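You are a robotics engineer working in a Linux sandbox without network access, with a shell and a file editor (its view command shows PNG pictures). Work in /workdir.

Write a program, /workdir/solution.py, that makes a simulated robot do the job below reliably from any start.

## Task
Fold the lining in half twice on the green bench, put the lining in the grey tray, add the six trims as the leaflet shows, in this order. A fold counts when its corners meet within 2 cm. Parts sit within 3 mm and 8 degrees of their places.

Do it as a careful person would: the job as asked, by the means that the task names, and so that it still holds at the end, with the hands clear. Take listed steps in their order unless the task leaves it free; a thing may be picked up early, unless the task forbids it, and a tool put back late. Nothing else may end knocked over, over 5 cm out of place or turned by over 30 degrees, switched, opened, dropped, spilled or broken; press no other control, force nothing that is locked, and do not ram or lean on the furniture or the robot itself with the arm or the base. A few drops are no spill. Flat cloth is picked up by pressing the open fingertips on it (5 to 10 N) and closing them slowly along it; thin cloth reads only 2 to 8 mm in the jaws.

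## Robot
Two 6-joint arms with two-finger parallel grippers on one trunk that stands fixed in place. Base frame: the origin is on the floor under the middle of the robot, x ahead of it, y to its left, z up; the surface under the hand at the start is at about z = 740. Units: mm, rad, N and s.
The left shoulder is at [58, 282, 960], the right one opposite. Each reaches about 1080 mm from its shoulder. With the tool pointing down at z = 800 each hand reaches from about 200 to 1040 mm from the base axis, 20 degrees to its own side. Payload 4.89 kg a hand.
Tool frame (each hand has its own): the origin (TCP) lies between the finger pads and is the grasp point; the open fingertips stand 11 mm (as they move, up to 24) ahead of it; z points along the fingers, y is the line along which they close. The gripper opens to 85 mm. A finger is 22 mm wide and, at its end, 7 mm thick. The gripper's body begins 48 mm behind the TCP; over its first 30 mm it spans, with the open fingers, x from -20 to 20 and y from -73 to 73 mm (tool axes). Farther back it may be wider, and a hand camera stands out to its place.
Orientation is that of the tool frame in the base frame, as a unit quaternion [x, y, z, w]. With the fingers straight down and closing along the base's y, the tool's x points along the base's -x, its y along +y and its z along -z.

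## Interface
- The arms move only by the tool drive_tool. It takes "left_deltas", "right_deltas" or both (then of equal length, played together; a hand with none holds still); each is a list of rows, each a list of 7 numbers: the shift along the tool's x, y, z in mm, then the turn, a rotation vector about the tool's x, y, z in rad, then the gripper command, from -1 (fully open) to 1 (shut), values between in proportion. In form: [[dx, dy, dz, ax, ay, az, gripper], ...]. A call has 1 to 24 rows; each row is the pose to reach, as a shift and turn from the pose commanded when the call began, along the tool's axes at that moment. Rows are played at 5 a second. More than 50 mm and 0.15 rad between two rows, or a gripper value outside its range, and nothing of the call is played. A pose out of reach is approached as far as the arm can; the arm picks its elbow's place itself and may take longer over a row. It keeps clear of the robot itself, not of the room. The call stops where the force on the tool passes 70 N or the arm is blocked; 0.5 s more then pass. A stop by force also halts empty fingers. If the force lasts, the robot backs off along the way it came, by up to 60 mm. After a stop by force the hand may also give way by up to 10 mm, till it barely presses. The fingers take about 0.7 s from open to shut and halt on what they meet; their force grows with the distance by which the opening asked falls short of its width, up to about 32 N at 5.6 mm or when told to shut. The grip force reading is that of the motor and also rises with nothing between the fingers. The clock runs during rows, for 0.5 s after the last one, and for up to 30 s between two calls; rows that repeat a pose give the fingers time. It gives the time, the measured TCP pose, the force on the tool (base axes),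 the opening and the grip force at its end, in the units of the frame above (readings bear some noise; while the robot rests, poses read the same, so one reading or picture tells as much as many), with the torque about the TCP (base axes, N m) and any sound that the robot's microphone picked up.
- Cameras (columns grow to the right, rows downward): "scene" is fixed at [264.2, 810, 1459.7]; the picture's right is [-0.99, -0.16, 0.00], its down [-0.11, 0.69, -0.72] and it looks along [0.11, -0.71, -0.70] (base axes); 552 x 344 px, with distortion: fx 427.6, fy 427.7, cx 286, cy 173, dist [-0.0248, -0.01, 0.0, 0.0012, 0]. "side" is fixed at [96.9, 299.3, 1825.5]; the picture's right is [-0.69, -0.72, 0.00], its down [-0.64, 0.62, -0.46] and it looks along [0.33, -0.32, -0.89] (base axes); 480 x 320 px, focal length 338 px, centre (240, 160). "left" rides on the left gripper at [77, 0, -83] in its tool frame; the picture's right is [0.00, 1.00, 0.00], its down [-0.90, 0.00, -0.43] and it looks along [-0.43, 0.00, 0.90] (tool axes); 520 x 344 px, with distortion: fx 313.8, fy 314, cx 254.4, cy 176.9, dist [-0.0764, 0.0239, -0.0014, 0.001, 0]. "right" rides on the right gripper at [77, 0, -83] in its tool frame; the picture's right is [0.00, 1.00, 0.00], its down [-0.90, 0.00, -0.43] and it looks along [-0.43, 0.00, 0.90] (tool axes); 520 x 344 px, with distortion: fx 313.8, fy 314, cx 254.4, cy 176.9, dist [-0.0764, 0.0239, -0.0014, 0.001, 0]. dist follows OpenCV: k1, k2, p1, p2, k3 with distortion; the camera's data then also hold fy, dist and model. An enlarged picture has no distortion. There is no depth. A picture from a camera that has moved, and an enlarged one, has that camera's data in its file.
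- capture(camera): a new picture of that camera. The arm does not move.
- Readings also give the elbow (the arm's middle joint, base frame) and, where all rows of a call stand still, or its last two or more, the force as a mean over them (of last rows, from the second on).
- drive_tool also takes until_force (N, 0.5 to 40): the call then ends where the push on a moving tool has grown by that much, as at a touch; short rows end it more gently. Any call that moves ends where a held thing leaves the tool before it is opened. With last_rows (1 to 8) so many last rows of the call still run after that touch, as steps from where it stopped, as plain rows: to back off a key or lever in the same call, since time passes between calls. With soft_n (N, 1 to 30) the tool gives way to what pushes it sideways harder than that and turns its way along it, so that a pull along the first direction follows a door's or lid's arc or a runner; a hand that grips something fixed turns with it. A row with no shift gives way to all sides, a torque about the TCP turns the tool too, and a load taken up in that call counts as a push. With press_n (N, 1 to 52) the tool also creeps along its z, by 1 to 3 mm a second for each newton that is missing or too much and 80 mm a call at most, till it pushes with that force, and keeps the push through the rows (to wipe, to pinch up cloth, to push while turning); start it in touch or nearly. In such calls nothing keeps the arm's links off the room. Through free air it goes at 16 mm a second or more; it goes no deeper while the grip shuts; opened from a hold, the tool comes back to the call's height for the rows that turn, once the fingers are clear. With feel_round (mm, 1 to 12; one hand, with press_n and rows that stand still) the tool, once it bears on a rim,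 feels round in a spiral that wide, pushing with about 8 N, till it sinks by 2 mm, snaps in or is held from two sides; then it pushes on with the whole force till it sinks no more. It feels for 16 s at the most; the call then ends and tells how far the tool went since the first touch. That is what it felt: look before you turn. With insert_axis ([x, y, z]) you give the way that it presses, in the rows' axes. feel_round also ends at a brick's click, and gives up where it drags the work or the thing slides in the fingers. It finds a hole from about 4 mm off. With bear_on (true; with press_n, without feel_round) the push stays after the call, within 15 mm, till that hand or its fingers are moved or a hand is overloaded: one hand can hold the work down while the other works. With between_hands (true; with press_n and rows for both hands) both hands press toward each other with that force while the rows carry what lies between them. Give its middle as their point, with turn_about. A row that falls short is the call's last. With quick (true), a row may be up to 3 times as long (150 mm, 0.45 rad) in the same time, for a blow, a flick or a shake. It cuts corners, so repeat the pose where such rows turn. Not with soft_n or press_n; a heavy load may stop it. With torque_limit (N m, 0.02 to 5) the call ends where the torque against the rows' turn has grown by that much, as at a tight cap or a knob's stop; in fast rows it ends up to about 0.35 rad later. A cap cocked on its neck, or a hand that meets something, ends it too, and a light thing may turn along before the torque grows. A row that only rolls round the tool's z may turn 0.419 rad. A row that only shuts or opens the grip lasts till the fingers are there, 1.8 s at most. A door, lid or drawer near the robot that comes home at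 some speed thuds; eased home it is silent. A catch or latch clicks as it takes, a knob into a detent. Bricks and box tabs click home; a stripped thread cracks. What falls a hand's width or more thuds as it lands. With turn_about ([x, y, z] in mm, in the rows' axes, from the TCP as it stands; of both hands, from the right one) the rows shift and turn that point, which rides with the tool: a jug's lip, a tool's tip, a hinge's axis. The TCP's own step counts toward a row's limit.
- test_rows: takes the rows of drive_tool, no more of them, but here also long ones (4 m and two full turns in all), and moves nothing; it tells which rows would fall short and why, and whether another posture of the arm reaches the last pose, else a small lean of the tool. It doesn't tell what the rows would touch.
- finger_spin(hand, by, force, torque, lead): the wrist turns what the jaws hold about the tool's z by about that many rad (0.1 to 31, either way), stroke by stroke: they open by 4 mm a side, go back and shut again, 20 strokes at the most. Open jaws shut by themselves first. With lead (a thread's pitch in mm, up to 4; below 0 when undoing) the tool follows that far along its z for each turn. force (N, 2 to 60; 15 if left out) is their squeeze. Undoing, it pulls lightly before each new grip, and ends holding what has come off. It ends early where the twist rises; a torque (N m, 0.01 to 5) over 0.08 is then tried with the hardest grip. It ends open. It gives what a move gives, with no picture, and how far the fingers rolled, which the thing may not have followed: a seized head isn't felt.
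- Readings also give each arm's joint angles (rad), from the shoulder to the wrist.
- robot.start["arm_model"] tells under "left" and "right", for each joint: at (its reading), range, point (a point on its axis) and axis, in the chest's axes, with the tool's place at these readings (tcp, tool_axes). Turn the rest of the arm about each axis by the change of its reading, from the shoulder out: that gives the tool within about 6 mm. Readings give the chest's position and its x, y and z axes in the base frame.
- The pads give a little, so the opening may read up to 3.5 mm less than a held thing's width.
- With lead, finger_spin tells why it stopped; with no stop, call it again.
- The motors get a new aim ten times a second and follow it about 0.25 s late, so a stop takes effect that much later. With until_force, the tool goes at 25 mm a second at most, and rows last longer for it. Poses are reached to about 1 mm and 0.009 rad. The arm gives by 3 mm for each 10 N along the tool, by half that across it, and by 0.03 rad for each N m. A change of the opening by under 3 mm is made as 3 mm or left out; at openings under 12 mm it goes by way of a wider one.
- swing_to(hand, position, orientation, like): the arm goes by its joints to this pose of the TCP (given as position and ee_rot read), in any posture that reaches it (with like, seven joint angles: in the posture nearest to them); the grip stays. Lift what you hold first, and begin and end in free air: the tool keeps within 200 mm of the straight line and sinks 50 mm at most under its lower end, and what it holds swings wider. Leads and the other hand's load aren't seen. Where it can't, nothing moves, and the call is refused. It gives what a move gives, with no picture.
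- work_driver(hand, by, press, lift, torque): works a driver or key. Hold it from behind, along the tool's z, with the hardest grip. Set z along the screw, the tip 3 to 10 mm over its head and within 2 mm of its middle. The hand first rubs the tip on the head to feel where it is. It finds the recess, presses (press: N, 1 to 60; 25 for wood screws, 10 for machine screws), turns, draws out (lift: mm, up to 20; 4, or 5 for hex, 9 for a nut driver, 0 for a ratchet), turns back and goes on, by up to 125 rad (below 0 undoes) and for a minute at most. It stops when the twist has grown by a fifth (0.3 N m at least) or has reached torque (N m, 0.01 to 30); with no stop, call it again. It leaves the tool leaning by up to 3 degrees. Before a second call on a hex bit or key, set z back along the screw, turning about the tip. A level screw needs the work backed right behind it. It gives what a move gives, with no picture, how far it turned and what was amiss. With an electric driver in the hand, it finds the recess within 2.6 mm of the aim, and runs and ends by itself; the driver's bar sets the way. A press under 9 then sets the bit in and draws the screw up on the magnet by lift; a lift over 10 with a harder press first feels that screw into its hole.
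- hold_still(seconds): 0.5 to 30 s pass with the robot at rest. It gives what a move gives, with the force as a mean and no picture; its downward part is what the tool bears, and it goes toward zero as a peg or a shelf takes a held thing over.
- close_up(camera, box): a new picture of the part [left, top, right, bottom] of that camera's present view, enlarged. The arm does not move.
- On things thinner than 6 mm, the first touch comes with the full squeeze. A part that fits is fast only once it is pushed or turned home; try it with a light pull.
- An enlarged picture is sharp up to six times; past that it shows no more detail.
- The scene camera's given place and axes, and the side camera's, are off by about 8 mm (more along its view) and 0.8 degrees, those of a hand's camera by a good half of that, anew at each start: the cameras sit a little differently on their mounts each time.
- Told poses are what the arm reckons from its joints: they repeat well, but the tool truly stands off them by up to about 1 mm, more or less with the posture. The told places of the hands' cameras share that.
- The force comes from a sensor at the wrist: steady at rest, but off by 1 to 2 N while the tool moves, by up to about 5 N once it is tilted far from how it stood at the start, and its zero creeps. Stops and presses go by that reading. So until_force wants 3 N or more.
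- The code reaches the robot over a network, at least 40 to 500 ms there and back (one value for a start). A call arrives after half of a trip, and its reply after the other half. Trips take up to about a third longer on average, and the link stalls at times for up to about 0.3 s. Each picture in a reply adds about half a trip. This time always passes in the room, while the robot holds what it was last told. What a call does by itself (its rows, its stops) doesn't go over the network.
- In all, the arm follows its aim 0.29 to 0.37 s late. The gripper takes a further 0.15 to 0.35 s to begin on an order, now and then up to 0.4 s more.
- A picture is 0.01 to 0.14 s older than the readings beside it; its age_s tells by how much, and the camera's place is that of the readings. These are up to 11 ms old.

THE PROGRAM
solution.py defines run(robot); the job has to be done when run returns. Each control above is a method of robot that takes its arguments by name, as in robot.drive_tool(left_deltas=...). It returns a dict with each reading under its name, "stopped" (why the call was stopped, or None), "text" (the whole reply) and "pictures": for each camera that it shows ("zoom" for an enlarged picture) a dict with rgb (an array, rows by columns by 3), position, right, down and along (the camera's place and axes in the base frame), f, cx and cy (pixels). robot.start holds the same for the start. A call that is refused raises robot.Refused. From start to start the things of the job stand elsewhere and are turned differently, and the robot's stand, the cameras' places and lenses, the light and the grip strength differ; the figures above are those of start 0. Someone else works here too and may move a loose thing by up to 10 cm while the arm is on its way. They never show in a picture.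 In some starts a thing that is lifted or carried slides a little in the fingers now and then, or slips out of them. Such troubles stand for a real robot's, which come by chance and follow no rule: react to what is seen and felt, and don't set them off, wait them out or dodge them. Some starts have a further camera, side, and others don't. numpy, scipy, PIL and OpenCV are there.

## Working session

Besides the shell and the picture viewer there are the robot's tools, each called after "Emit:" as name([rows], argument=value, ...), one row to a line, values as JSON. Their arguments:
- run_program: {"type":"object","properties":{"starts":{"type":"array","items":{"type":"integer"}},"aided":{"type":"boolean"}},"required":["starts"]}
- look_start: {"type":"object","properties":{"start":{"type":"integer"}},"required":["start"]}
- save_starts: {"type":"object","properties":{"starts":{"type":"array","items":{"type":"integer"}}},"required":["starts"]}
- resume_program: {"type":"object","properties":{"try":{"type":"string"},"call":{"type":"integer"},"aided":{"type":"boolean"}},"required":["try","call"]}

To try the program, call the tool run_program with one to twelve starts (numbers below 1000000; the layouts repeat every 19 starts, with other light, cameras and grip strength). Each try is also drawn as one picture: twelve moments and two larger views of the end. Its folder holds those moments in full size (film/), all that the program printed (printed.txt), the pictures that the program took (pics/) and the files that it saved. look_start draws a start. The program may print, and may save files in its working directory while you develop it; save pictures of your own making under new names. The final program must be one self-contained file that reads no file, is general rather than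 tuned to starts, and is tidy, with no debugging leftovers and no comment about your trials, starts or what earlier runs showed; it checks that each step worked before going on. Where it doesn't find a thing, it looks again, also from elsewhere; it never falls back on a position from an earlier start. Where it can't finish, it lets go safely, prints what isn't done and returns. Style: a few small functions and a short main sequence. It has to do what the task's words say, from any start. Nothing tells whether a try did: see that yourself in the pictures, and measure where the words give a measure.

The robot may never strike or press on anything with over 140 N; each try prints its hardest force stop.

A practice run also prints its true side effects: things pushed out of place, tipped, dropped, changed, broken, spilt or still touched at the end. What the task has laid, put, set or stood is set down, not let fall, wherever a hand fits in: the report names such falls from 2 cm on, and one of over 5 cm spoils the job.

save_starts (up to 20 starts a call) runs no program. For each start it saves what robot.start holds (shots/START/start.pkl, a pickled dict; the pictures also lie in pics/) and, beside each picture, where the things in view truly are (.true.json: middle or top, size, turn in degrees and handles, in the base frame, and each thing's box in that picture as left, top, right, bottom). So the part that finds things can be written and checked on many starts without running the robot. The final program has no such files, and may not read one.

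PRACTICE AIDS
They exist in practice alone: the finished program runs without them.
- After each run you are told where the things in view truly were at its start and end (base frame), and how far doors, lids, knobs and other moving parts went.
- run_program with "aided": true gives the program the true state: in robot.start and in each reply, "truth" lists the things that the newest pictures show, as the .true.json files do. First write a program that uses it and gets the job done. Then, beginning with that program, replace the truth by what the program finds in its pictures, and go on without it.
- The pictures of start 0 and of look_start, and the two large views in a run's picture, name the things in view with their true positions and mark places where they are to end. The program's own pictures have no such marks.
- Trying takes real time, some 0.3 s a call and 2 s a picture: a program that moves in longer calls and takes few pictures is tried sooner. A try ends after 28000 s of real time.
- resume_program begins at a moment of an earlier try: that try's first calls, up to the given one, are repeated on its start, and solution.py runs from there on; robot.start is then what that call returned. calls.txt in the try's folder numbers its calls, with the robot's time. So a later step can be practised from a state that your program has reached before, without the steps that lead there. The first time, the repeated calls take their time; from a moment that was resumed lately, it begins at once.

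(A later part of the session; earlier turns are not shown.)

```bash
cd /workdir; cat dev/p7_trims.py; cat dev/p8_main.py
```

```text
# ---------------------------------------------------------------- adding the trims

# In the leaflet's order: the trim, its seat on the tray, the height of the peg or pocket there.
KIT = [(shape, np.array(seat[:2], float), seat[2])
       for shape, seat in zip((WEBBING, CONE, ZIP_TAPE, BOBBIN, BOBBIN, BUCKLE), PEGS + [(*POCKET, 8)])]
GRIP_DEPTH = {WEBBING: 20, CONE: 38, ZIP_TAPE: 19, BOBBIN: 10, BUCKLE: 8.5}
SURE = {WEBBING: 0.45, CONE: 0.25, ZIP_TAPE: 0.45, BOBBIN: 0.45, BUCKLE: 0.33}
LEAFLET = np.array([(172 + 0.57 * z, y, z - 17) for z in range(0, 200, 15) for y in range(-390, 40, 15)])
STOWED = np.array([COMPARTMENT + (x, y, 35) for x, y in grid((-75, 76), (-75, 76), 25)])


def clearance(place, axes, opening, cloud):
    """How near the left gripper and its camera come to any of those points."""
    seen = (cloud - place) @ axes
    back = reach_of_fingers(opening) - seen[:, 2]
    thick = np.interp(back, [35, 45, 95, 105], [11, 20, 20, 45])
    wide = np.interp(back, [0, 30, 45, 75], [opening / 2 + 8, opening / 2 + 14, opening / 2 + 32, opening / 6 + 60])
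    gaps = np.max([np.abs(seen[:, 0]) - thick, np.abs(seen[:, 1]) - wide, -back], 0)
    return min(gaps.min(), np.linalg.norm(seen - CAMERA_AT, axis=1).min() - 35)


def strain(place, axes, opening, cloud):
    """The cost of a pose for the left arm: out of its easy reach, near to things, or turned far."""
    centre, forearm, _ = wrist('left', place, axes)
    out, rolled = centre[:2] - SHOULDER['left'], abs(twist('left', place, axes))
    misses = [285 - np.linalg.norm(out), np.linalg.norm(out) - 850, 240 - abs(leftward(unit(out)) @ centre[:2]),
              850 - forearm[2], 3 * (rolled - 140), BENCH + 45 - (place + axes @ CAMERA_AT)[2]]
    return 10 * np.maximum(misses, 0).sum() + 6 * max(10 - clearance(place, axes, opening, cloud), 0) + rolled / 15


def easiest(rig, options):
    """Of options that begin with (cost, place, axes), the cheapest one that the left arm can reach from above."""
    for option in sorted(options, key=lambda option: option[0])[:40]:
        place, axes = option[1:3]
        if rig.reaches('left', rig.route('left', place - 50 * axes[:, 2] + 60 * Z, axes) + [(place - 3 * Z, axes)]):
            return option
    raise Failed('a place is out of reach')


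def two_looks(rig, target):
    """A whole and an enlarged picture of the target from either side."""
    return zip(*[(rig.look_at('left', target, 270, roll=roll), rig.look('left', [135, 95, 375, 255])) for roll in (25, -25)])


def find_tray(rig):
    """The tray, and its grey as the left camera sees it."""
    for target in ([500, 120], [460, 0], [460, 240]):
        rig.rise(['left'], TRAVEL - 150)
        tray = tray_in([rig.look_at('left', at(target, BENCH), 500)])
        if tray.score > 0.25:
            views, _ = two_looks(rig, tray.point([80, 0, 20]))
            tray.refine(views, (2, 2, 1, 0, 0, 0.5))
            plate = views[0].pixels(tray.point([[(57, y, 0) for y in range(0, 120, 5)]]))
            tray.grey = np.median(sample(views[0].rgb, plate)[0], 0)
            if tray.score > 0.3:
                return tray
    raise Failed('the tray was not found')


def fixtures(tray, placed):
    """Points on the tray, the leaflet behind it, the lining and the trims that are in their places."""
    trims = [at(seat, shape.height) + shape.edges.mean(1) for shape, seat, _ in placed]
    return tray.point(np.vstack([TRAY.edges.mean(1), LEAFLET, STOWED, *trims]))


def sighted(views, shape, place, axes):
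    return max((Sighting(views, shape, place, axes, doubt) for doubt in ((3, 3, 4, 7, 7, 4), (2, 2, 3, 4, 4, 3))),
               key=lambda trim: trim.score)


def blot_out(view, tray, placed):
    """Paints over the trims that are in their places, so that none is taken for a loose one."""
    for shape, seat, _ in placed:
        hull = [at(seat + (shape.width / 2 + 6) * bearing(angle), z) for angle in range(0, 360, 30) for z in (0, shape.height + 2)]
        cv2.fillConvexPoly(view.rgb, cv2.convexHull(np.int32(view.pixels(tray.point(hull)))), (200, 170, 40))
    return view


def find_trim(rig, shape, tray, placed):
    """A loose trim of that shape, points on all that stands near it, and spots on the bare bench."""
    for aside, toppled in ((240, shape is CONE), (0, shape is CONE), (240, True), (0, True), (520, True), (-300, True)):
        rig.rise(['left'], TRAVEL - 150)
        views = [blot_out(rig.look_at('left', tray.point([x, aside, 0]), 450), tray, placed) for x in (110, -70)]
        own = grid((-300, 300), (aside - 140, aside + 220), 4)
        spots = tray.point(np.c_[own, 0 * own[:, 0]])[(own[:, 0] < 170) | (own[:, 1] > 60), :2]
        spots = spots[spots[:, 0] > 220]
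        for guess in trims_in(views, shape, tray.grey, spots, toppled)[:3]:
            if guess.score < 0.7 * SURE[shape]:
                break
            trim = sighted(list(two_looks(rig, guess.middle))[1], shape, guess.place, guess.axes)
            note('guess', guess, trim)
            if trim.score > SURE[shape] * (0.8 if trim.tilt > 45 and shape is BOBBIN else 1) and all(np.linalg.norm(trim.middle - tray.point([*seat, 5])) > 12 for _, seat, _ in placed):
                near = spots[np.linalg.norm(spots - trim.middle[:2], axis=1) < 130]
                others = [other.cloud() for kind in SURE for other in trims_in(views, kind, tray.grey, near, kind is CONE)[:2]
                          if other.score > SURE[kind] + 0.05 and np.linalg.norm(other.middle - trim.middle) > 22]
                return trim, np.vstack([fixtures(tray, placed)] + others), bare_spots(views, trim.middle[:2])
    raise Failed(f'the {shape.name} was not found')


def bare_spots(views, near):
    """Spots with room on the bare bench within the left hand's easy reach, the nearest first."""
    origin, size = np.array([200., -500.]), np.array([600., 1300.])
    bare = np.any([ndimage.binary_opening(is_bench(view.plan(origin, size, BENCH, 4.))) for view in views], 0)
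    spots = np.argwhere(ndimage.distance_transform_edt(ndimage.binary_closing(bare)) > 17)[::7] * 4 + origin
    spots = spots[np.abs(np.linalg.norm(spots - SHOULDER['left'], axis=1) - 560) < 200]
    return spots[np.argsort(np.linalg.norm(spots - near, axis=1))]


def outside(cloud, middle, shape):
    """The points that do not belong to a peg or pocket which holds such a trim there."""
    return cloud[np.linalg.norm(cloud[:, :2] - middle[:2], axis=1) > (10 if shape.round else 42)]


def grasps(trim):
    """The (cost, place, axes, width) of the ways to take a trim; with no cost it can go straight to its seat."""
    shape = trim.shape
    if trim.tilt > 45:
        tip, past = heading(trim.up), min(0.4 * shape.height, 16)
        for lean in (55, 45, 20, 0, -20):
            tips = trim.middle + Z * max(3, 2 + bearing(abs(lean)) @ [past, 11] - shape.width / 2)
            for axes in (tool(tip, -lean), tool(tip + 180, lean)):
                yield 100 - lean, tips + axes[:, 2] * (past - reach_of_fingers(shape.width)), axes, shape.width + 4 * (shape is CONE)
        return
    for yaw in range(0, 360, 10 if shape.round else 90):
        crosswise = not shape.round and yaw % 180 == 0
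        width = 64 if crosswise else shape.width
        for lean in range(-50, 51, 10):
            axes = trim.axes @ tool(yaw, lean)
            tips = trim.point([0, 0, 11 * np.sin(np.radians(abs(lean))) - GRIP_DEPTH[shape]])
            yield 40 * crosswise + 30 * bool(lean) + abs(lean), tips - axes[:, 2] * reach_of_fingers(width), axes, width


def pick_up(rig, trim, cloud, tried):
    """Takes the trim in the left hand; tells its pose in the tool's frame, and whether it can go straight to its seat."""
    def cost(extra, place, axes, width):
        again = sum(abs(axes[:, 1] @ closing) > 0.85 for closing in tried)
        return extra + 50 * again + 20 * abs(axes[2, 1]) + strain(place, axes, min(width + 14, OPEN), cloud)

    shape, cloud = trim.shape, outside(cloud, trim.middle, trim.shape)
    _, place, axes, width, extra = easiest(rig, [(cost(*grasp), *grasp[1:], grasp[0]) for grasp in grasps(trim)])
    note('grasp', extra, _, heading(axes[:, 1]) - 90, clearance(place, axes, width + 14, cloud))
    over = place - axes[:, 2] * (GRIP_DEPTH[shape] + 25)
    rig.opening['left'] = min(width + 14, OPEN)
    rig.move({'left': rig.route('left', over + 70 * Z, axes) + [(over, axes)]})
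    again = Sighting([rig.look('left')], shape, trim.place, trim.axes, (1.5, 1.5, 1, 2, 2, 2))
    note('again', again, again.place - trim.place)
    if again.score < 0.6 * SURE[shape] or np.linalg.norm(again.place - trim.place) > 6:
        raise Failed(f'the {shape.name} has been moved')
    tried.append(axes[:, 1])
    rig.go('left', place, axes, until_force=5)
    short = rig.place('left')[2] - place[2]
    if short > GRIP_DEPTH[shape] * 0.6:
        raise Failed(f'the fingers could not get round the {shape.name}')
    if rig.touched():
        rig.shift(['left'], -1.5 * axes[:, 2])
    rig.grip(['left'], width + 6, width, width - 6, 0, 0)
    note('gripped', short, rig.gap('left'))
    if abs(rig.gap('left') + 1 - width) > 6:
        raise Failed(f'the {shape.name} is not in the fingers')
    tried.clear()
    return (axes.T @ (trim.place - rig.place('left')) * [1, 0, 1], axes.T @ trim.axes), extra == 0 and short < 3


def in_hand(rig, view, shape, hold):
    """How the trim sits in the tool's frame: as it was taken, unless the picture shows that it has slid."""
    if rig.gap('left') < shape.width - 8:
        raise Failed(f'the {shape.name} has slipped out of the fingers')
    place, axes = rig.place('left'), rig.axes('left')
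    top, turned = place + axes @ hold[0], axes @ hold[1]
    trim = max((Sighting([view], shape, top, turned, doubt) for doubt in ((1, 1, 1, 2, 2, 1), (3, 3, 3, 7, 7, 3))),
               key=lambda seen: seen.score)
    moved = np.array([trim.place - top, trim.point([0, 0, -shape.height]) - top + turned[:, 2] * shape.height])
    slid = np.linalg.norm(np.cross(moved, unit(top - view.place)), axis=1).max()
    note('inhand', trim, axes.T @ (trim.place - place), hold[0], np.degrees(axes.T @ trim.up)[:2], slid)
    if slid < 1.8 and np.linalg.norm(moved[0]) < 7:
        return hold
    pitch = np.degrees(np.cross(turned[:, 2], trim.up) @ axes[:, 1])
    return axes.T @ (trim.place - place) * [1, 0, 1], turn(Y, pitch) @ hold[1]


def carrying(hold, place, axes):
    """The tool's pose that brings the held trim to that pose."""
    turned = axes @ hold[1].T
    return place - turned @ hold[0], turned


def carry(rig, shape, place, axes, cloud):
    """Takes the held trim to that pose of the tool, no higher than what stands on the way makes needful."""
    start = rig.place('left')
    way = start[:2] + np.linspace(0, 1, 40)[:, None] * (place - start)[:2]
    aside = np.linalg.norm(cloud[:, None, :2] - way, axis=2).min(1)
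    below = max(shape.height - GRIP_DEPTH[shape], shape.width / 4) + FINGERS
    tops = cloud[:, 2] + np.interp(aside - shape.width / 2, [20, 30, 110, 120], [below + 10, -15, -45, -300])
    level = max(tops.max(), start[2] + 25, place[2])
    rig.go('left', at(start, level), step=25)
    rig.move({'left': rig.route('left', at(place, level), axes) + [(place, axes)]}, step=25)


def let_go(rig, width):
    rig.grip(['left'], *[min(width + more, OPEN) for more in (0, 4, 4, 4)])
    rig.shift(['left'], -35 * rig.axes('left')[:, 2], step=12)
    rig.shift(['left'], 50 * Z)


def give_up_hold(rig):
    """After a mishap: lowers whatever the left hand still holds until it stands, and draws the hand back."""
    with suppress(Failed):
        if rig.opening['left'] == 0 and rig.gap('left') > 6:
            rig.go('left', at(rig.place('left'), BENCH + 20), until_force=4)
    with suppress(Failed):
        if rig.place('left')[2] < BENCH + 130:
            let_go(rig, max(rig.gap('left'), rig.opening['left'] - 4))


def set_aside(rig, shape, hold, cloud, spots):
    """Sets the held trim on the bare bench, upright if the hand can turn it so, to be taken afresh."""
    gap, options = rig.gap('left'), []
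    upright = hold[1][2, 2] < -0.6
    for spot in spots[:40]:
        for yaw in range(0, 360, 15) if upright else [90]:
            axes = turn(Z, yaw) @ (np.eye(3) if upright else turn(Y, 90) @ turn(Z, heading(hold[1][2, :2])).T)
            place, axes = carrying(hold, at(spot, BENCH + (shape.height if upright else shape.width / 2 + 4)), axes)
            cost = strain(place, axes, gap + 12, cloud) + np.linalg.norm(spot - spots[0]) / 10
            options.append((cost + 8 * Rotation.from_matrix(axes @ rig.axes('left').T).magnitude(), place, axes))
    cost, place, axes = easiest(rig, options)
    note('aside', cost, place, axes[:, 2], heading(axes[:, 1]) - 90)
    carry(rig, shape, place + 30 * Z, axes, cloud)
    if rig.go('left', place - 8 * Z, axes, until_force=4):
        rig.shift(['left'], 0.5 * Z)
    let_go(rig, gap + 6)


def put_on_seat(rig, shape, seat, rise, tray, hold, cloud):
    """Lowers the held trim on to its peg or into its pocket; tells whether it went home."""
    def pose(height):
        return carrying(hold, tray.point([*seat, shape.height + height]), tray.axes @ turn(Z, yaw))

    def home():
        return rig.place('left')[2] < pose(3.5)[0][2]

    around, options = outside(cloud, tray.point([*seat, 0]), shape), []
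    for yaw in range(0, 360, 10 if shape.round else 180):
        options.append((strain(*pose(0), shape.width + 7, around), *pose(0), yaw))
    yaw = easiest(rig, options)[3]
    note('seat', heading(pose(0)[1][:, 1]) - 90, clearance(*pose(0), shape.width + 11, around))
    carry(rig, shape, *pose(rise + 18), cloud)
    for _ in range(3):
        rig.wait()
        view = rig.look('left')
        hold = in_hand(rig, view, shape, hold)
        before = tray.point([*seat, 0])
        tray.refine([view], (0.8, 0.8, 0, 0, 0, 0.2))
        note('tray', tray, tray.point([*seat, 0]) - before)
        rig.go('left', *pose(rise + 4), step=10)
        rig.go('left', *pose(-1), until_force=6)
        note('down2', rig.place('left') - pose(0)[0], rig.force('left'), rig.touched())
        for feeling in ({}, {'feel_round': 4}):
            if not home():
                rig.drive({'left': [[0] * 7] * 14}, press_n=9, **feeling)
                note('felt', feeling, rig.place('left') - pose(0)[0], rig.force('left'))
        if home() and rig.gap('left') > shape.width - 8:
            let_go(rig, shape.width + 2)
            return True
        rig.go('left', at(rig.place('left'), pose(rise + 18)[0][2]), step=10)
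    return False


def seated(rig, shape, seat, tray):
    """Whether such a trim sits properly on that seat; the pictures also tell where the tray is now."""
    rig.rise(['left'], TRAVEL - 200)
    whole, enlarged = two_looks(rig, tray.point([*seat, shape.height / 2]))
    tray.refine(whole, (2, 2, 0.3, 0, 0, 0.7))
    if tray.score < 0.25:
        vars(tray).update(vars(find_tray(rig)))
        whole, enlarged = two_looks(rig, tray.point([*seat, shape.height / 2]))
    trim = sighted(enlarged, shape, tray.point([*seat, shape.height]), tray.axes)
    off = trim.place - tray.point([*seat, shape.height])
    note('seated', tray, trim, off, half_turn(heading(trim.axes[:, 0]) - heading(tray.axes[:, 0])))
    return trim.score > 0.8 * SURE[shape] and np.linalg.norm(off[:2]) < 3 and abs(off[2]) < 2.8 and trim.tilt < 7


def add_trim(rig, tray, placed):
    """Puts the next trim after those `placed` in its place."""
    shape, seat, rise = KIT[len(placed)]
    tried, offered = [], False
    for _ in range(12):
        try:
            if offered and seated(rig, shape, seat, tray):
                return
            offered = False
            trim, cloud, spots = find_trim(rig, shape, tray, placed)
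            hold, offered = pick_up(rig, trim, cloud, tried)
            if not (offered and put_on_seat(rig, shape, seat, rise, tray, hold, cloud)):
                set_aside(rig, shape, hold, cloud, spots)
        except Failed as e:
            note('failed', e)
            give_up_hold(rig)
    raise Failed(f'the {shape.name} could not be put in its place')


# ---------------------------------------------------------------- the job

def fold_lining(rig, bench):
    """Spreads the lining and folds it twice; tells how it lies then."""
    end = first_fold(rig, bench, spread_out(rig, bench))
    strip = find_lining(rig, end + [60, -140])
    if not is_strip(strip):
        raise Failed('the first fold has come out askew')
    packet = find_lining(rig, second_fold(rig, bench, strip, take_corners(rig, raise_end(rig, end))))
    if not is_packet(packet):
        raise Failed('the second fold has come out askew')
    return packet


def packet_in_tray(rig, tray):
    home = tray.point(COMPARTMENT)
    for distance in (300, 380):
        packet = Lining(rig.look_at('left', home, distance), home[2] + 4)
        if packet.area and is_packet(packet, 0.8) and np.all(np.abs((packet.outline - home[:2]) @ tray.axes[:2, :2]) < [108, 128]):
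            return packet
    raise Failed('the lining does not lie folded in the tray')


def stow_lining(rig, packet):
    """Puts the folded lining in the tray's compartment; tells where the tray is."""
    park(rig, 'right')
    tray = find_tray(rig)
    home, back = tray.point(COMPARTMENT), tray.axes[:2, 1]
    put_in_tray(rig, packet, home[:2] + 12 * back, back)
    packet = laid = packet_in_tray(rig, tray)
    note('stowed', packet, 0)
    for _ in range(3):
        if (laid.middle - packet.middle) @ back < 10:       # once it is taut, the packet follows the stroke as a whole
            stroke(rig, packet, back)
            packet = packet_in_tray(rig, tray)
            note('stowed', packet, _ + 1)
    return tray


def run(robot):
    rig = Rig(robot)
    to_do = ['fold the lining', 'put it in the tray'] + [f'add the {shape.name}' for shape, _, _ in KIT]
    try:
        packet = fold_lining(rig, survey(rig))
        to_do.pop(0)
        tray = stow_lining(rig, packet)
        to_do.pop(0)
        for done in range(len(KIT)):
            add_trim(rig, tray, KIT[:done])
            to_do.pop(0)
    except (Failed, robot.Refused) as failure:
        print(f'Stopped, as {failure}. Not done: {", ".join(to_do)}.')
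        put_down(rig)
    with suppress(Failed, robot.Refused):
        rig.rise(HANDS, TRAVEL - 100)
```

```bash
cd /workdir; cat dev/p1_core.py dev/p2_clothsee.py
```

```text
"""Spreads the lining, folds it twice, lays it in the tray and adds the six trims.

Lengths are in mm, in the base frame. Everything is found with the two hand cameras.
"""
import re
from contextlib import suppress
from itertools import product

import cv2
import numpy as np
from scipy import ndimage
from scipy.optimize import least_squares
from scipy.signal import find_peaks
from scipy.spatial.transform import Rotation

HANDS = ('left', 'right')
SHOULDER = {'left': np.array([60., 420.]), 'right': np.array([60., -420.])}
REACH = 880.            # from a shoulder's axis, with the tool pointing down
BENCH = 740.
TRAVEL = 1080.          # tool height that clears everything on the bench
OPEN = 85.
FINGERS = 24.           # the shut fingertips stand this far ahead of the TCP
X, Y, Z = np.eye(3)
CAMERA_AT = np.array([77., 0., -83.])
CAMERA_AXIS = np.array([-0.4305, 0., 0.9026])
CAMERA_TILT = 25.5


class Failed(Exception):
    """A step could not be done."""


# ---------------------------------------------------------------- geometry

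def unit(v):
    return np.asarray(v, float) / np.linalg.norm(v)


def at(xy, z):
    return np.array([xy[0], xy[1], z], float)


def heading(v):
    return np.degrees(np.arctan2(v[1], v[0]))


def bearing(degrees):
    return np.stack([np.cos(np.radians(degrees)), np.sin(np.radians(degrees))], -1)


def leftward(v):
    return np.array([-v[1], v[0]])


def turned(xy, degrees):
    return xy[..., :1] * bearing(degrees) + xy[..., 1:] * bearing(degrees + 90)


def half_turn(degrees, around=0.):
    """The angle, give or take half turns, that lies nearest to `around`."""
    return (degrees - around + 90) % 180 - 90 + around


def tool(yaw=0., lean=0.):
    """Tool axes: fingers down, leaning away from the camera's side by `lean`, turned by `yaw`."""
    return Rotation.from_euler('yz', [180 - lean, yaw], degrees=True).as_matrix()


def turn(axis, degrees):
    return Rotation.from_rotvec(unit(axis) * np.radians(degrees)).as_matrix()


def blend(axes, other, share):
    return axes @ Rotation.from_rotvec(Rotation.from_matrix(axes.T @ other).as_rotvec() * share).as_matrix()


def reach_of_fingers(opening):
    return FINGERS - 13 * (opening / OPEN) ** 3


def by_tips(tips, axes):
    """The pose that puts the shut fingertips at `tips`."""
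    return tips - axes[:, 2] * FINGERS, axes


def wrist(hand, place, axes):
    """Where the wrist and the forearm's end stand for a pose of the tool, and the heading of the arm."""
    side = 1 if hand == 'right' else -1
    centre = place - 242 * axes[:, 2]
    out = centre[:2] - SHOULDER[hand]
    course = heading(out) - side * np.degrees(np.arcsin(min(134 / np.linalg.norm(out), 1)))
    inward = side * at(leftward(bearing(course)), 0)
    return centre, centre + 100 * side * unit(np.cross(inward, axes[:, 2])) - 127 * inward, course


def twist(hand, place, axes):
    """How far the wrist is rolled for that pose; it stops just short of half a turn either way."""
    return (heading(axes[:, 1]) - 90 - wrist(hand, place, axes)[2] + 180) % 360 - 180


def off_body(hand, tips, axes):
    """The pose at `tips`, leaning outward as far as it takes to keep the wrist off the robot."""
    for lean in range(45):
        place, leaning = by_tips(tips, turn(Y, lean) @ axes)
        if np.linalg.norm(wrist(hand, place, leaning)[0][:2] - SHOULDER[hand]) > np.interp(place[2], [850, 1090], [290, 180]):
            break
    return place, leaning


def meeting(places, rays):
    """The point nearest to all the rays, and by how much they miss it."""
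    across = np.eye(3) - np.asarray(rays)[:, :, None] * np.asarray(rays)[:, None]
    point = np.linalg.solve(across.sum(0), np.einsum('nij,nj->i', across, places))
    return point, np.linalg.norm(np.einsum('nij,nj->ni', across, point - places), axis=1).max()


# ---------------------------------------------------------------- cameras

class View:
    """A picture with its camera; `fix` corrects the camera's place on its mount."""

    def __init__(self, picture, fix=np.zeros(6)):
        told = np.array([picture['right'], picture['down'], picture['along']]).T
        self.picture, self.rgb = picture, np.array(picture['rgb'], order='C')
        self.place = picture['position'] + told @ fix[:3]
        self.axes = told @ Rotation.from_rotvec(fix[3:]).as_matrix()
        self.lens = np.array([[picture['f'], 0, picture['cx']],
                              [0, picture.get('fy', picture['f']), picture['cy']], [0, 0, 1]])
        self.dist = np.array(picture.get('dist', np.zeros(5)), float)
        self.shades = {}

    def shade(self, blur):
        if blur not in self.shades:
            self.shades[blur] = np.log(cv2.GaussianBlur(self.rgb.astype(np.float32), (0, 0), blur) + 10)
        return self.shades[blur]

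    def shows(self, pixels):
        """Whether those pixels lie in the picture and beside the open fingers."""
        aside, down = np.moveaxis((pixels - self.lens[:2, 2]) / np.diag(self.lens)[:2], -1, 0)
        return np.all((pixels > 0) & (pixels < self.rgb.shape[1::-1]), -1) & ((down < 0.17) | (np.abs(aside) < 0.33))

    def rays(self, pixels):
        flat = cv2.undistortPoints(np.reshape(pixels, (-1, 1, 2)).astype(float), self.lens, self.dist)[:, 0]
        rays = np.c_[flat, np.ones(len(flat))] @ self.axes.T
        return rays / np.linalg.norm(rays, axis=1, keepdims=True)

    def points(self, pixels, z):
        rays = self.rays(pixels)
        return self.place + rays * (z - self.place[2]) / rays[:, 2:]

    def pixels(self, points):
        seen = (np.asarray(points, float) - self.place) @ self.axes
        depth = np.maximum(seen[..., 2], 1.)
        x, y = seen[..., 0] / depth, seen[..., 1] / depth
        k1, k2, p1, p2, k3 = self.dist
        r2 = np.minimum(x * x + y * y, 2.)
        gain = 1 + r2 * (k1 + r2 * (k2 + r2 * k3))
        bent = np.stack([x * gain + 2 * p1 * x * y + p2 * (r2 + 2 * x * x),
                         y * gain + 2 * p2 * x * y + p1 * (r2 + 2 * y * y)], -1)
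        return bent * np.diag(self.lens)[:2] + self.lens[:2, 2]

    def plan(self, origin, size, z, cell=1.):
        """The picture laid on the level z: rows run along x and columns along y from `origin`."""
        x, y = np.meshgrid(*(o + np.arange(0, s, cell) for o, s in zip(origin, size)), indexing='ij')
        uv = self.pixels(np.stack([x, y, np.full_like(x, z)], -1)).astype(np.float32)
        return cv2.remap(self.rgb, uv[..., 0], uv[..., 1], cv2.INTER_CUBIC)


def feature_tracks(pictures):
    """Rows of (track, picture, column, row) for the features that three pictures or more share."""
    beside_fingers = np.full(pictures[0]['rgb'].shape[:2], 255, np.uint8)
    beside_fingers[215:, :165] = beside_fingers[215:, 345:] = 0
    sift = cv2.SIFT_create(contrastThreshold=0.02, enable_precise_upscale=True)
    found = [sift.detectAndCompute(cv2.cvtColor(p['rgb'], cv2.COLOR_RGB2GRAY), beside_fingers) for p in pictures]
    tracks = {}
    for i, (spots, marks) in enumerate(found):
        for j, (other_spots, other_marks) in enumerate(found):
            if i != j and min(len(spots), len(other_spots)) > 2:
                for best, second in cv2.BFMatcher().knnMatch(marks, other_marks, 2):
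                    if best.distance < 0.75 * second.distance:
                        track = tracks.setdefault((i, best.queryIdx), [(i, *spots[best.queryIdx].pt)])
                        track.append((j, *other_spots[best.trainIdx].pt))
    return np.array([(n, *sight) for n, track in enumerate(tracks.values()) if len(track) > 2 for sight in track])


def mount_error(pictures):
    """The shift and turn of a hand camera that make the rays to shared features meet."""
    scale = np.array([5, 5, 5, .01, .01, .01])

    def misses(x, sights):
        track = sights[:, 0].astype(int)
        rays, places = np.zeros((2, len(sights), 3))
        for j in np.unique(sights[:, 1]).astype(int):
            view, mine = View(pictures[j], x * scale), sights[:, 1] == j
            rays[mine], places[mine] = view.rays(sights[mine, 2:]), view.place
        across = np.eye(3) - rays[:, :, None] * rays[:, None]
        a, b = np.zeros((track.max() + 1, 3, 3)) + 1e-9 * np.eye(3), np.zeros((track.max() + 1, 3, 1))
        np.add.at(a, track, across)
        np.add.at(b, track, across @ places[:, :, None])
        towards = np.linalg.solve(a, b)[track, :, 0] - places
        return pictures[0]['f'] * np.cross(rays, towards / np.linalg.norm(towards, axis=1, keepdims=True))

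    sights, x = feature_tracks(pictures), np.zeros(6)
    for gate in (12, 3, 1.2):
        if len(sights) < 100:
            return None
        kept = sights[~np.isin(sights[:, 0], sights[np.linalg.norm(misses(x, sights), axis=1) > gate, 0])]
        if len(kept) < 100:
            return None
        x = least_squares(lambda v: np.r_[misses(v, kept).ravel(), v], x, loss='soft_l1', f_scale=gate / 4).x
    return x * scale


# ---------------------------------------------------------------- motion

class Rig:
    """The robot, moved by poses in the base frame."""

    def __init__(self, robot):
        self.robot, self.state = robot, robot.start
        self.opening = {hand: OPEN for hand in HANDS}
        self.fix = {hand: np.zeros(6) for hand in HANDS}

    def place(self, hand):
        return np.array(self.state[hand + '_position'], float)

    def axes(self, hand):
        return Rotation.from_quat(self.state[hand + '_ee_rot']).as_matrix()

    def tips(self, hand):
        return self.place(hand) + self.axes(hand)[:, 2] * FINGERS

    def gap(self, hand):
        return self.state[hand + '_finger_gap']

    def force(self, hand):
        return np.array(self.state[hand + '_wrist_force'], float)

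    def drive(self, rows, **options):
        """Plays rows of (shift, turn, opening) for each hand; tells the row that ended the call early, if any."""
        deltas = {hand + '_deltas': [[*map(float, row[:6]), float(np.clip(1 - 2 * row[6] / OPEN, -1, 1))] for row in r]
                  for hand, r in rows.items()}
        self.state = self.robot.drive_tool(**deltas, **options)
        stop = self.state['stopped'] or ''
        short = np.array(re.findall(r'row (\d+):.*?short by ([\d.]+) mm and ([\d.]+) rad', self.state['text']), float)
        ends = [int(row) for row in re.findall(r'in row (\d+)', stop)] + [int(row) for row, _, _ in short]
        last = min(ends) - 1 if ends else None
        self.opening.update({hand: r[-1 if last is None else min(last, len(r) - 1)][6] for hand, r in rows.items()})
        if any(mm > 8 or rad > 0.08 for _, mm, rad in short):
            raise Failed('an arm could not get where it had to')
        if stop and not (self.touched() or 'left the tool' in stop or 'feel_round' in options):
            raise Failed('a hand met something')
        return last

    def touched(self):
        return 'as much as was asked' in (self.state['stopped'] or '')

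    def press(self, rows, force):
        """Plays rows without turns while the tools press, going on where the cloth shifts in the fingers."""
        rows = {hand: np.array(r, float) for hand, r in rows.items()}
        while len(next(iter(rows.values()))):
            last = self.drive(rows, press_n=force)
            if last is None:
                break
            rows = {hand: r[last + 1:] - np.r_[r[min(last, len(r) - 1), :6], 0] for hand, r in rows.items()}

    def plot(self, paths, step):
        """Poses at most `step` apart through each hand's goals, starting where it stands."""
        poses = {hand: [(self.place(hand), self.axes(hand))] for hand in paths}
        for goals in zip(*paths.values()):
            legs = {hand: (*poses[hand][-1], place, poses[hand][-1][1] if axes is None else axes)
                    for hand, (place, axes) in zip(paths, goals)}
            count = 1 + int(max(max(np.linalg.norm(end - start) / step, Rotation.from_matrix(old.T @ new).magnitude() / 0.14)
                                for start, old, end, new in legs.values()))
            for hand, (start, old, end, new) in legs.items():
                poses[hand] += [(start + (end - start) * k, blend(old, new, k)) for k in np.arange(1, count + 1) / count]
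        return poses

    def move(self, paths, step=48., tries=25, **options):
        """Moves each hand through its list of (place, axes), in time with the other; tells if a touch ended it."""
        poses = self.plot(paths, step)
        count = len(next(iter(poses.values()))) - 1
        for first in range(0, count, 24):
            rows = {}
            for hand, track in poses.items():
                origin, frame = track[first]
                rows[hand] = [[*frame.T @ (place - origin), *Rotation.from_matrix(frame.T @ axes).as_rotvec(),
                               self.opening[hand]] for place, axes in track[first + 1:first + 25]]
            last = self.drive(rows, **options)
            if self.touched():
                return True
            if last is not None and not tries:
                raise Failed('an arm could not get where it had to')
            if last is not None:
                rest = min(first + last + 2, count + (not self.state['stopped']))
                return self.move({hand: track[rest:] for hand, track in poses.items()}, step, tries - 1, **options)
        return False

    def route(self, hand, place, axes):
        """The poses of a way to that pose on which the wrist does not roll against its stop."""
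        old, new = twist(hand, self.place(hand), self.axes(hand)), twist(hand, place, axes)
        middle = (self.place(hand) + place) / 2
        return [(middle, tool(wrist(hand, middle, tool())[2] + (old + new) / 2))] * int(abs(new - old) > 140) + [(place, axes)]

    def reaches(self, hand, path):
        origin, frame = self.place(hand), self.axes(hand)
        rows = [[*frame.T @ (place - origin), *Rotation.from_matrix(frame.T @ axes).as_rotvec(), 0.] for place, axes in path]
        return 'hand would fall short' not in self.robot.test_rows(**{hand + '_deltas': np.array(rows).tolist()})['text']

    def go(self, hand, place, axes=None, **options):
        return self.move({hand: [(place, axes)]}, **options)

    def shift(self, hands, by, **options):
        return self.move({hand: [(self.place(hand) + by, None)] for hand in hands}, **options)

    def rise(self, hands, z):
        """Up to that height; on the way an outstretched arm is drawn in, and a hand near its shoulder moves off."""
        paths = {}
        for hand in hands:
            place = self.place(hand)
            near, far = place[:2] - SHOULDER[hand], wrist(hand, place, self.axes(hand))[0][:2] - SHOULDER[hand]
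            aside = unit(near) * max(330 - np.linalg.norm(near), 0) - unit(far) * max(np.linalg.norm(far) - 830, 0)
            if place[2] < z - 3:
                paths[hand] = [(at(place[:2] + aside, z), None)]
        if paths:
            self.move(paths)

    def grip(self, hands, *openings):
        while openings:
            last = self.drive({hand: [[0] * 6 + [opening] for opening in openings] for hand in hands})
            openings = () if last is None else openings[last + 1:]

    def wait(self, seconds=0.5):
        self.state = self.robot.hold_still(seconds=seconds)

    def look(self, hand, box=None):
        if box is None:
            return View(self.robot.capture(camera=hand)['pictures'][hand], self.fix[hand])
        return View(self.robot.close_up(camera=hand, box=box)['pictures']['zoom'], self.fix[hand])

    def look_at(self, hand, target, distance, yaw=0., slant=0., roll=0., box=None):
        """A picture of `target` from that far, slanting outward by `slant` or as far as the reach needs, and sideways by `roll`."""
        for slant in np.arange(slant, slant + 41, 4):
            axes = turn(at(bearing(yaw), 0), roll) @ tool(yaw, slant - CAMERA_TILT)
            place = target - axes @ (CAMERA_AXIS * distance + CAMERA_AT)
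            if np.linalg.norm(wrist(hand, place, axes)[1] - at(SHOULDER[hand], 960)) < 795:
                break
        self.opening[hand] = OPEN
        self.move({hand: self.route(hand, place, axes)})
        self.wait()
        return self.look(hand, box)


# ---------------------------------------------------------------- seeing the lining

SIDE = 315.             # of the square lining
MAP_ORIGIN, MAP_SIZE = np.array([100., -950.]), np.array([800., 1400.])


def hsv(rgb, blur=1.):
    return np.moveaxis(cv2.cvtColor(cv2.GaussianBlur(rgb, (0, 0), blur), cv2.COLOR_RGB2HSV).astype(float), -1, 0)


def largest(mask):
    labels, count = ndimage.label(mask)
    return labels == 1 + np.argmax(np.bincount(labels.ravel())[1:]) if count else mask


def is_lining(rgb):
    """The patch that holds the most deep yellow, with its paler sheen."""
    hue, saturation, value = hsv(rgb)
    yellow = ndimage.binary_opening((hue > 16.5) & (hue < 36) & (saturation > 85) & (value > 35), iterations=2)
    labels, _ = ndimage.label(yellow)
    deep = np.bincount(labels[yellow & (saturation > 155) & (hue > 18.5)], minlength=1)
    return (labels == np.argmax(deep)) & (deep.max() > 200)


def warmth(rgb):
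    return (rgb[..., 0] - rgb[..., 2]) / (rgb[..., 0] + rgb[..., 2] + 5)


def is_bench(rgb):
    hue, saturation, value = hsv(rgb)
    green = (hue > 45) & (hue < 95) & (saturation > 45) & (value > 15)
    if not green.any():
        return green
    return (np.abs(hue - np.median(hue[green])) < 10) & (saturation > 0.65 * np.median(saturation[green])) & (value > 15)


class Lining:
    """The lining's outline and corners, from a picture taken above it."""

    def __init__(self, view, z=BENCH + 2):
        self.view, self.plan = view, view.plan(MAP_ORIGIN, MAP_SIZE, z)
        core = is_lining(self.plan)
        self.area, self.whole = 0., False
        if core.sum() < 4000:
            return
        soft = cv2.GaussianBlur(self.plan.astype(np.float32), (0, 0), 1.)
        near = ndimage.distance_transform_edt(~core)
        rim = 0.4 * np.median(soft[core], 0) + 0.6 * np.median(soft[(near > 5) & (near < 12)], 0)
        self.mask = ndimage.binary_fill_holes(largest((warmth(soft) > warmth(rim)) & (near < 15) | ndimage.binary_erosion(core, iterations=5)))
        outline = max(cv2.findContours(self.mask.astype(np.uint8), cv2.RETR_EXTERNAL, cv2.CHAIN_APPROX_NONE)[0], key=len)
        outline = ndimage.gaussian_filter1d(outline[:, 0, ::-1] + MAP_ORIGIN, 1.5, axis=0, mode='wrap')
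        run = np.r_[0, np.cumsum(np.linalg.norm(np.diff(outline, axis=0), axis=1))]
        self.outline = np.stack([np.interp(np.arange(run[-1]), run, c) for c in outline.T], -1)
        self.area = float(self.mask.sum())
        self.centre = np.array(ndimage.center_of_mass(self.mask)) + MAP_ORIGIN
        self.shade = np.log(soft[..., :2].sum(-1) + 1)
        self.whole = np.mean(self.plan[(near > 4) & (near < 8)].max(1) == 0) < 0.002
        middle, _, angle = cv2.minAreaRect(self.outline.astype(np.float32))
        self.middle, self.ahead = np.array(middle), bearing((angle + 45) % 90 - 45)
        self.across = leftward(self.ahead)
        self.size = np.ptp(self.outline @ np.c_[self.ahead, self.across], axis=0)
        self.fill = self.area / self.size.prod()

    def edge(self, start, way):
        """Where the outline is crossed on going from `start` along `way`."""
        along, aside = (self.outline - start) @ way, (self.outline - start) @ leftward(way)
        crossing = np.argsort(np.abs(aside) + 1e3 * (along < 0))[:16]
        return start + way * np.median(along[crossing])

    def twill(self, way):
        """The strength of the weave's ribs that lie across `way`."""
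        ribs = np.clip(self.shade - ndimage.gaussian_filter(self.shade, 4), -0.03, 0.03) * ndimage.binary_erosion(self.mask, iterations=8)
        power = ndimage.gaussian_filter(np.abs(np.fft.fft2(ribs)) ** 2, (1.5, 2.5))
        waves = np.stack(np.meshgrid(*map(np.fft.fftfreq, ribs.shape), indexing='ij'), -1)
        return power[(np.abs(waves @ way - 0.11) < 0.025) & (np.abs(waves @ leftward(way)) < 0.02)].max()

    def corners(self):
        """The outline's tips, the likeliest true corner first."""
        ahead, behind = (np.roll(self.outline, k, 0) - self.outline for k in (-16, 16))
        angle = np.degrees(np.arctan2(ahead[:, 0] * behind[:, 1] - ahead[:, 1] * behind[:, 0],
                                      np.sum(ahead * behind, 1))) % 360
        tips = np.flatnonzero((angle == ndimage.minimum_filter1d(angle, 31, mode='wrap')) & (angle < 140))
        return sorted((Corner(self, i) for i in tips), key=lambda corner: corner.doubt)


class Corner:
    """A tip of the outline: its place, its two edges, and how unlike a flat corner it is."""

    def __init__(self, lining, index):
        outline, self.index = lining.outline, index
        arms = [outline[(index + way * np.arange(5, 45)) % len(outline)] for way in (1, -1)]
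        self.edges = [unit(arm[15:25].mean(0) - arm[:10].mean(0)) for arm in arms]
        self.place = outline[index]
        self.angle = np.degrees(np.arccos(np.clip(self.edges[0] @ self.edges[1], -1, 1)))
        normals = [np.array([-edge[1], edge[0]]) for edge in self.edges]
        self.bend = max(np.abs((arm - arm[:25].mean(0)) @ n).max() for arm, n in zip(arms, normals))
        self.blunt = max(abs((self.place - arm[:25].mean(0)) @ n) for arm, n in zip(arms, normals))
        u, v = np.meshgrid(np.arange(6, 40, 2.), np.arange(6, 40, 2.))
        inside = self.place + u.reshape(-1, 1) * self.edges[0] + v.reshape(-1, 1) * self.edges[1]
        self.uneven = np.std(ndimage.map_coordinates(lining.shade, (inside - MAP_ORIGIN).T, order=1, mode='nearest'))
        self.doubt = np.linalg.norm([(self.angle - 88) / 15, self.bend / 5, self.blunt / 3, self.uneven / 0.04])


def hanging_tips(view, guess):
    """The rays to the lowest tips of the lining that hangs near `guess`."""
    hue, saturation, _ = hsv(view.rgb, 0.6)
    patch = ndimage.binary_propagation(is_lining(view.rgb), np.ones((3, 3)), (hue > 15) & (hue < 42) & (saturation > 85))
    lowest = (patch * np.arange(len(patch))[:, None]).max(0)
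    columns, found = find_peaks(lowest, prominence=4, height=1)
    tips = np.c_[columns, found['peak_heights']]
    per_mm = view.lens[0, 0] / np.linalg.norm(guess - view.place)
    tips = tips[np.linalg.norm(tips - view.pixels(guess), axis=1) < 75 * per_mm]
    if not len(tips):
        raise Failed('the corners of the lining were not seen')
    return view.rays(tips[tips[:, 1] > tips[:, 1].max() - 25 * per_mm])
```

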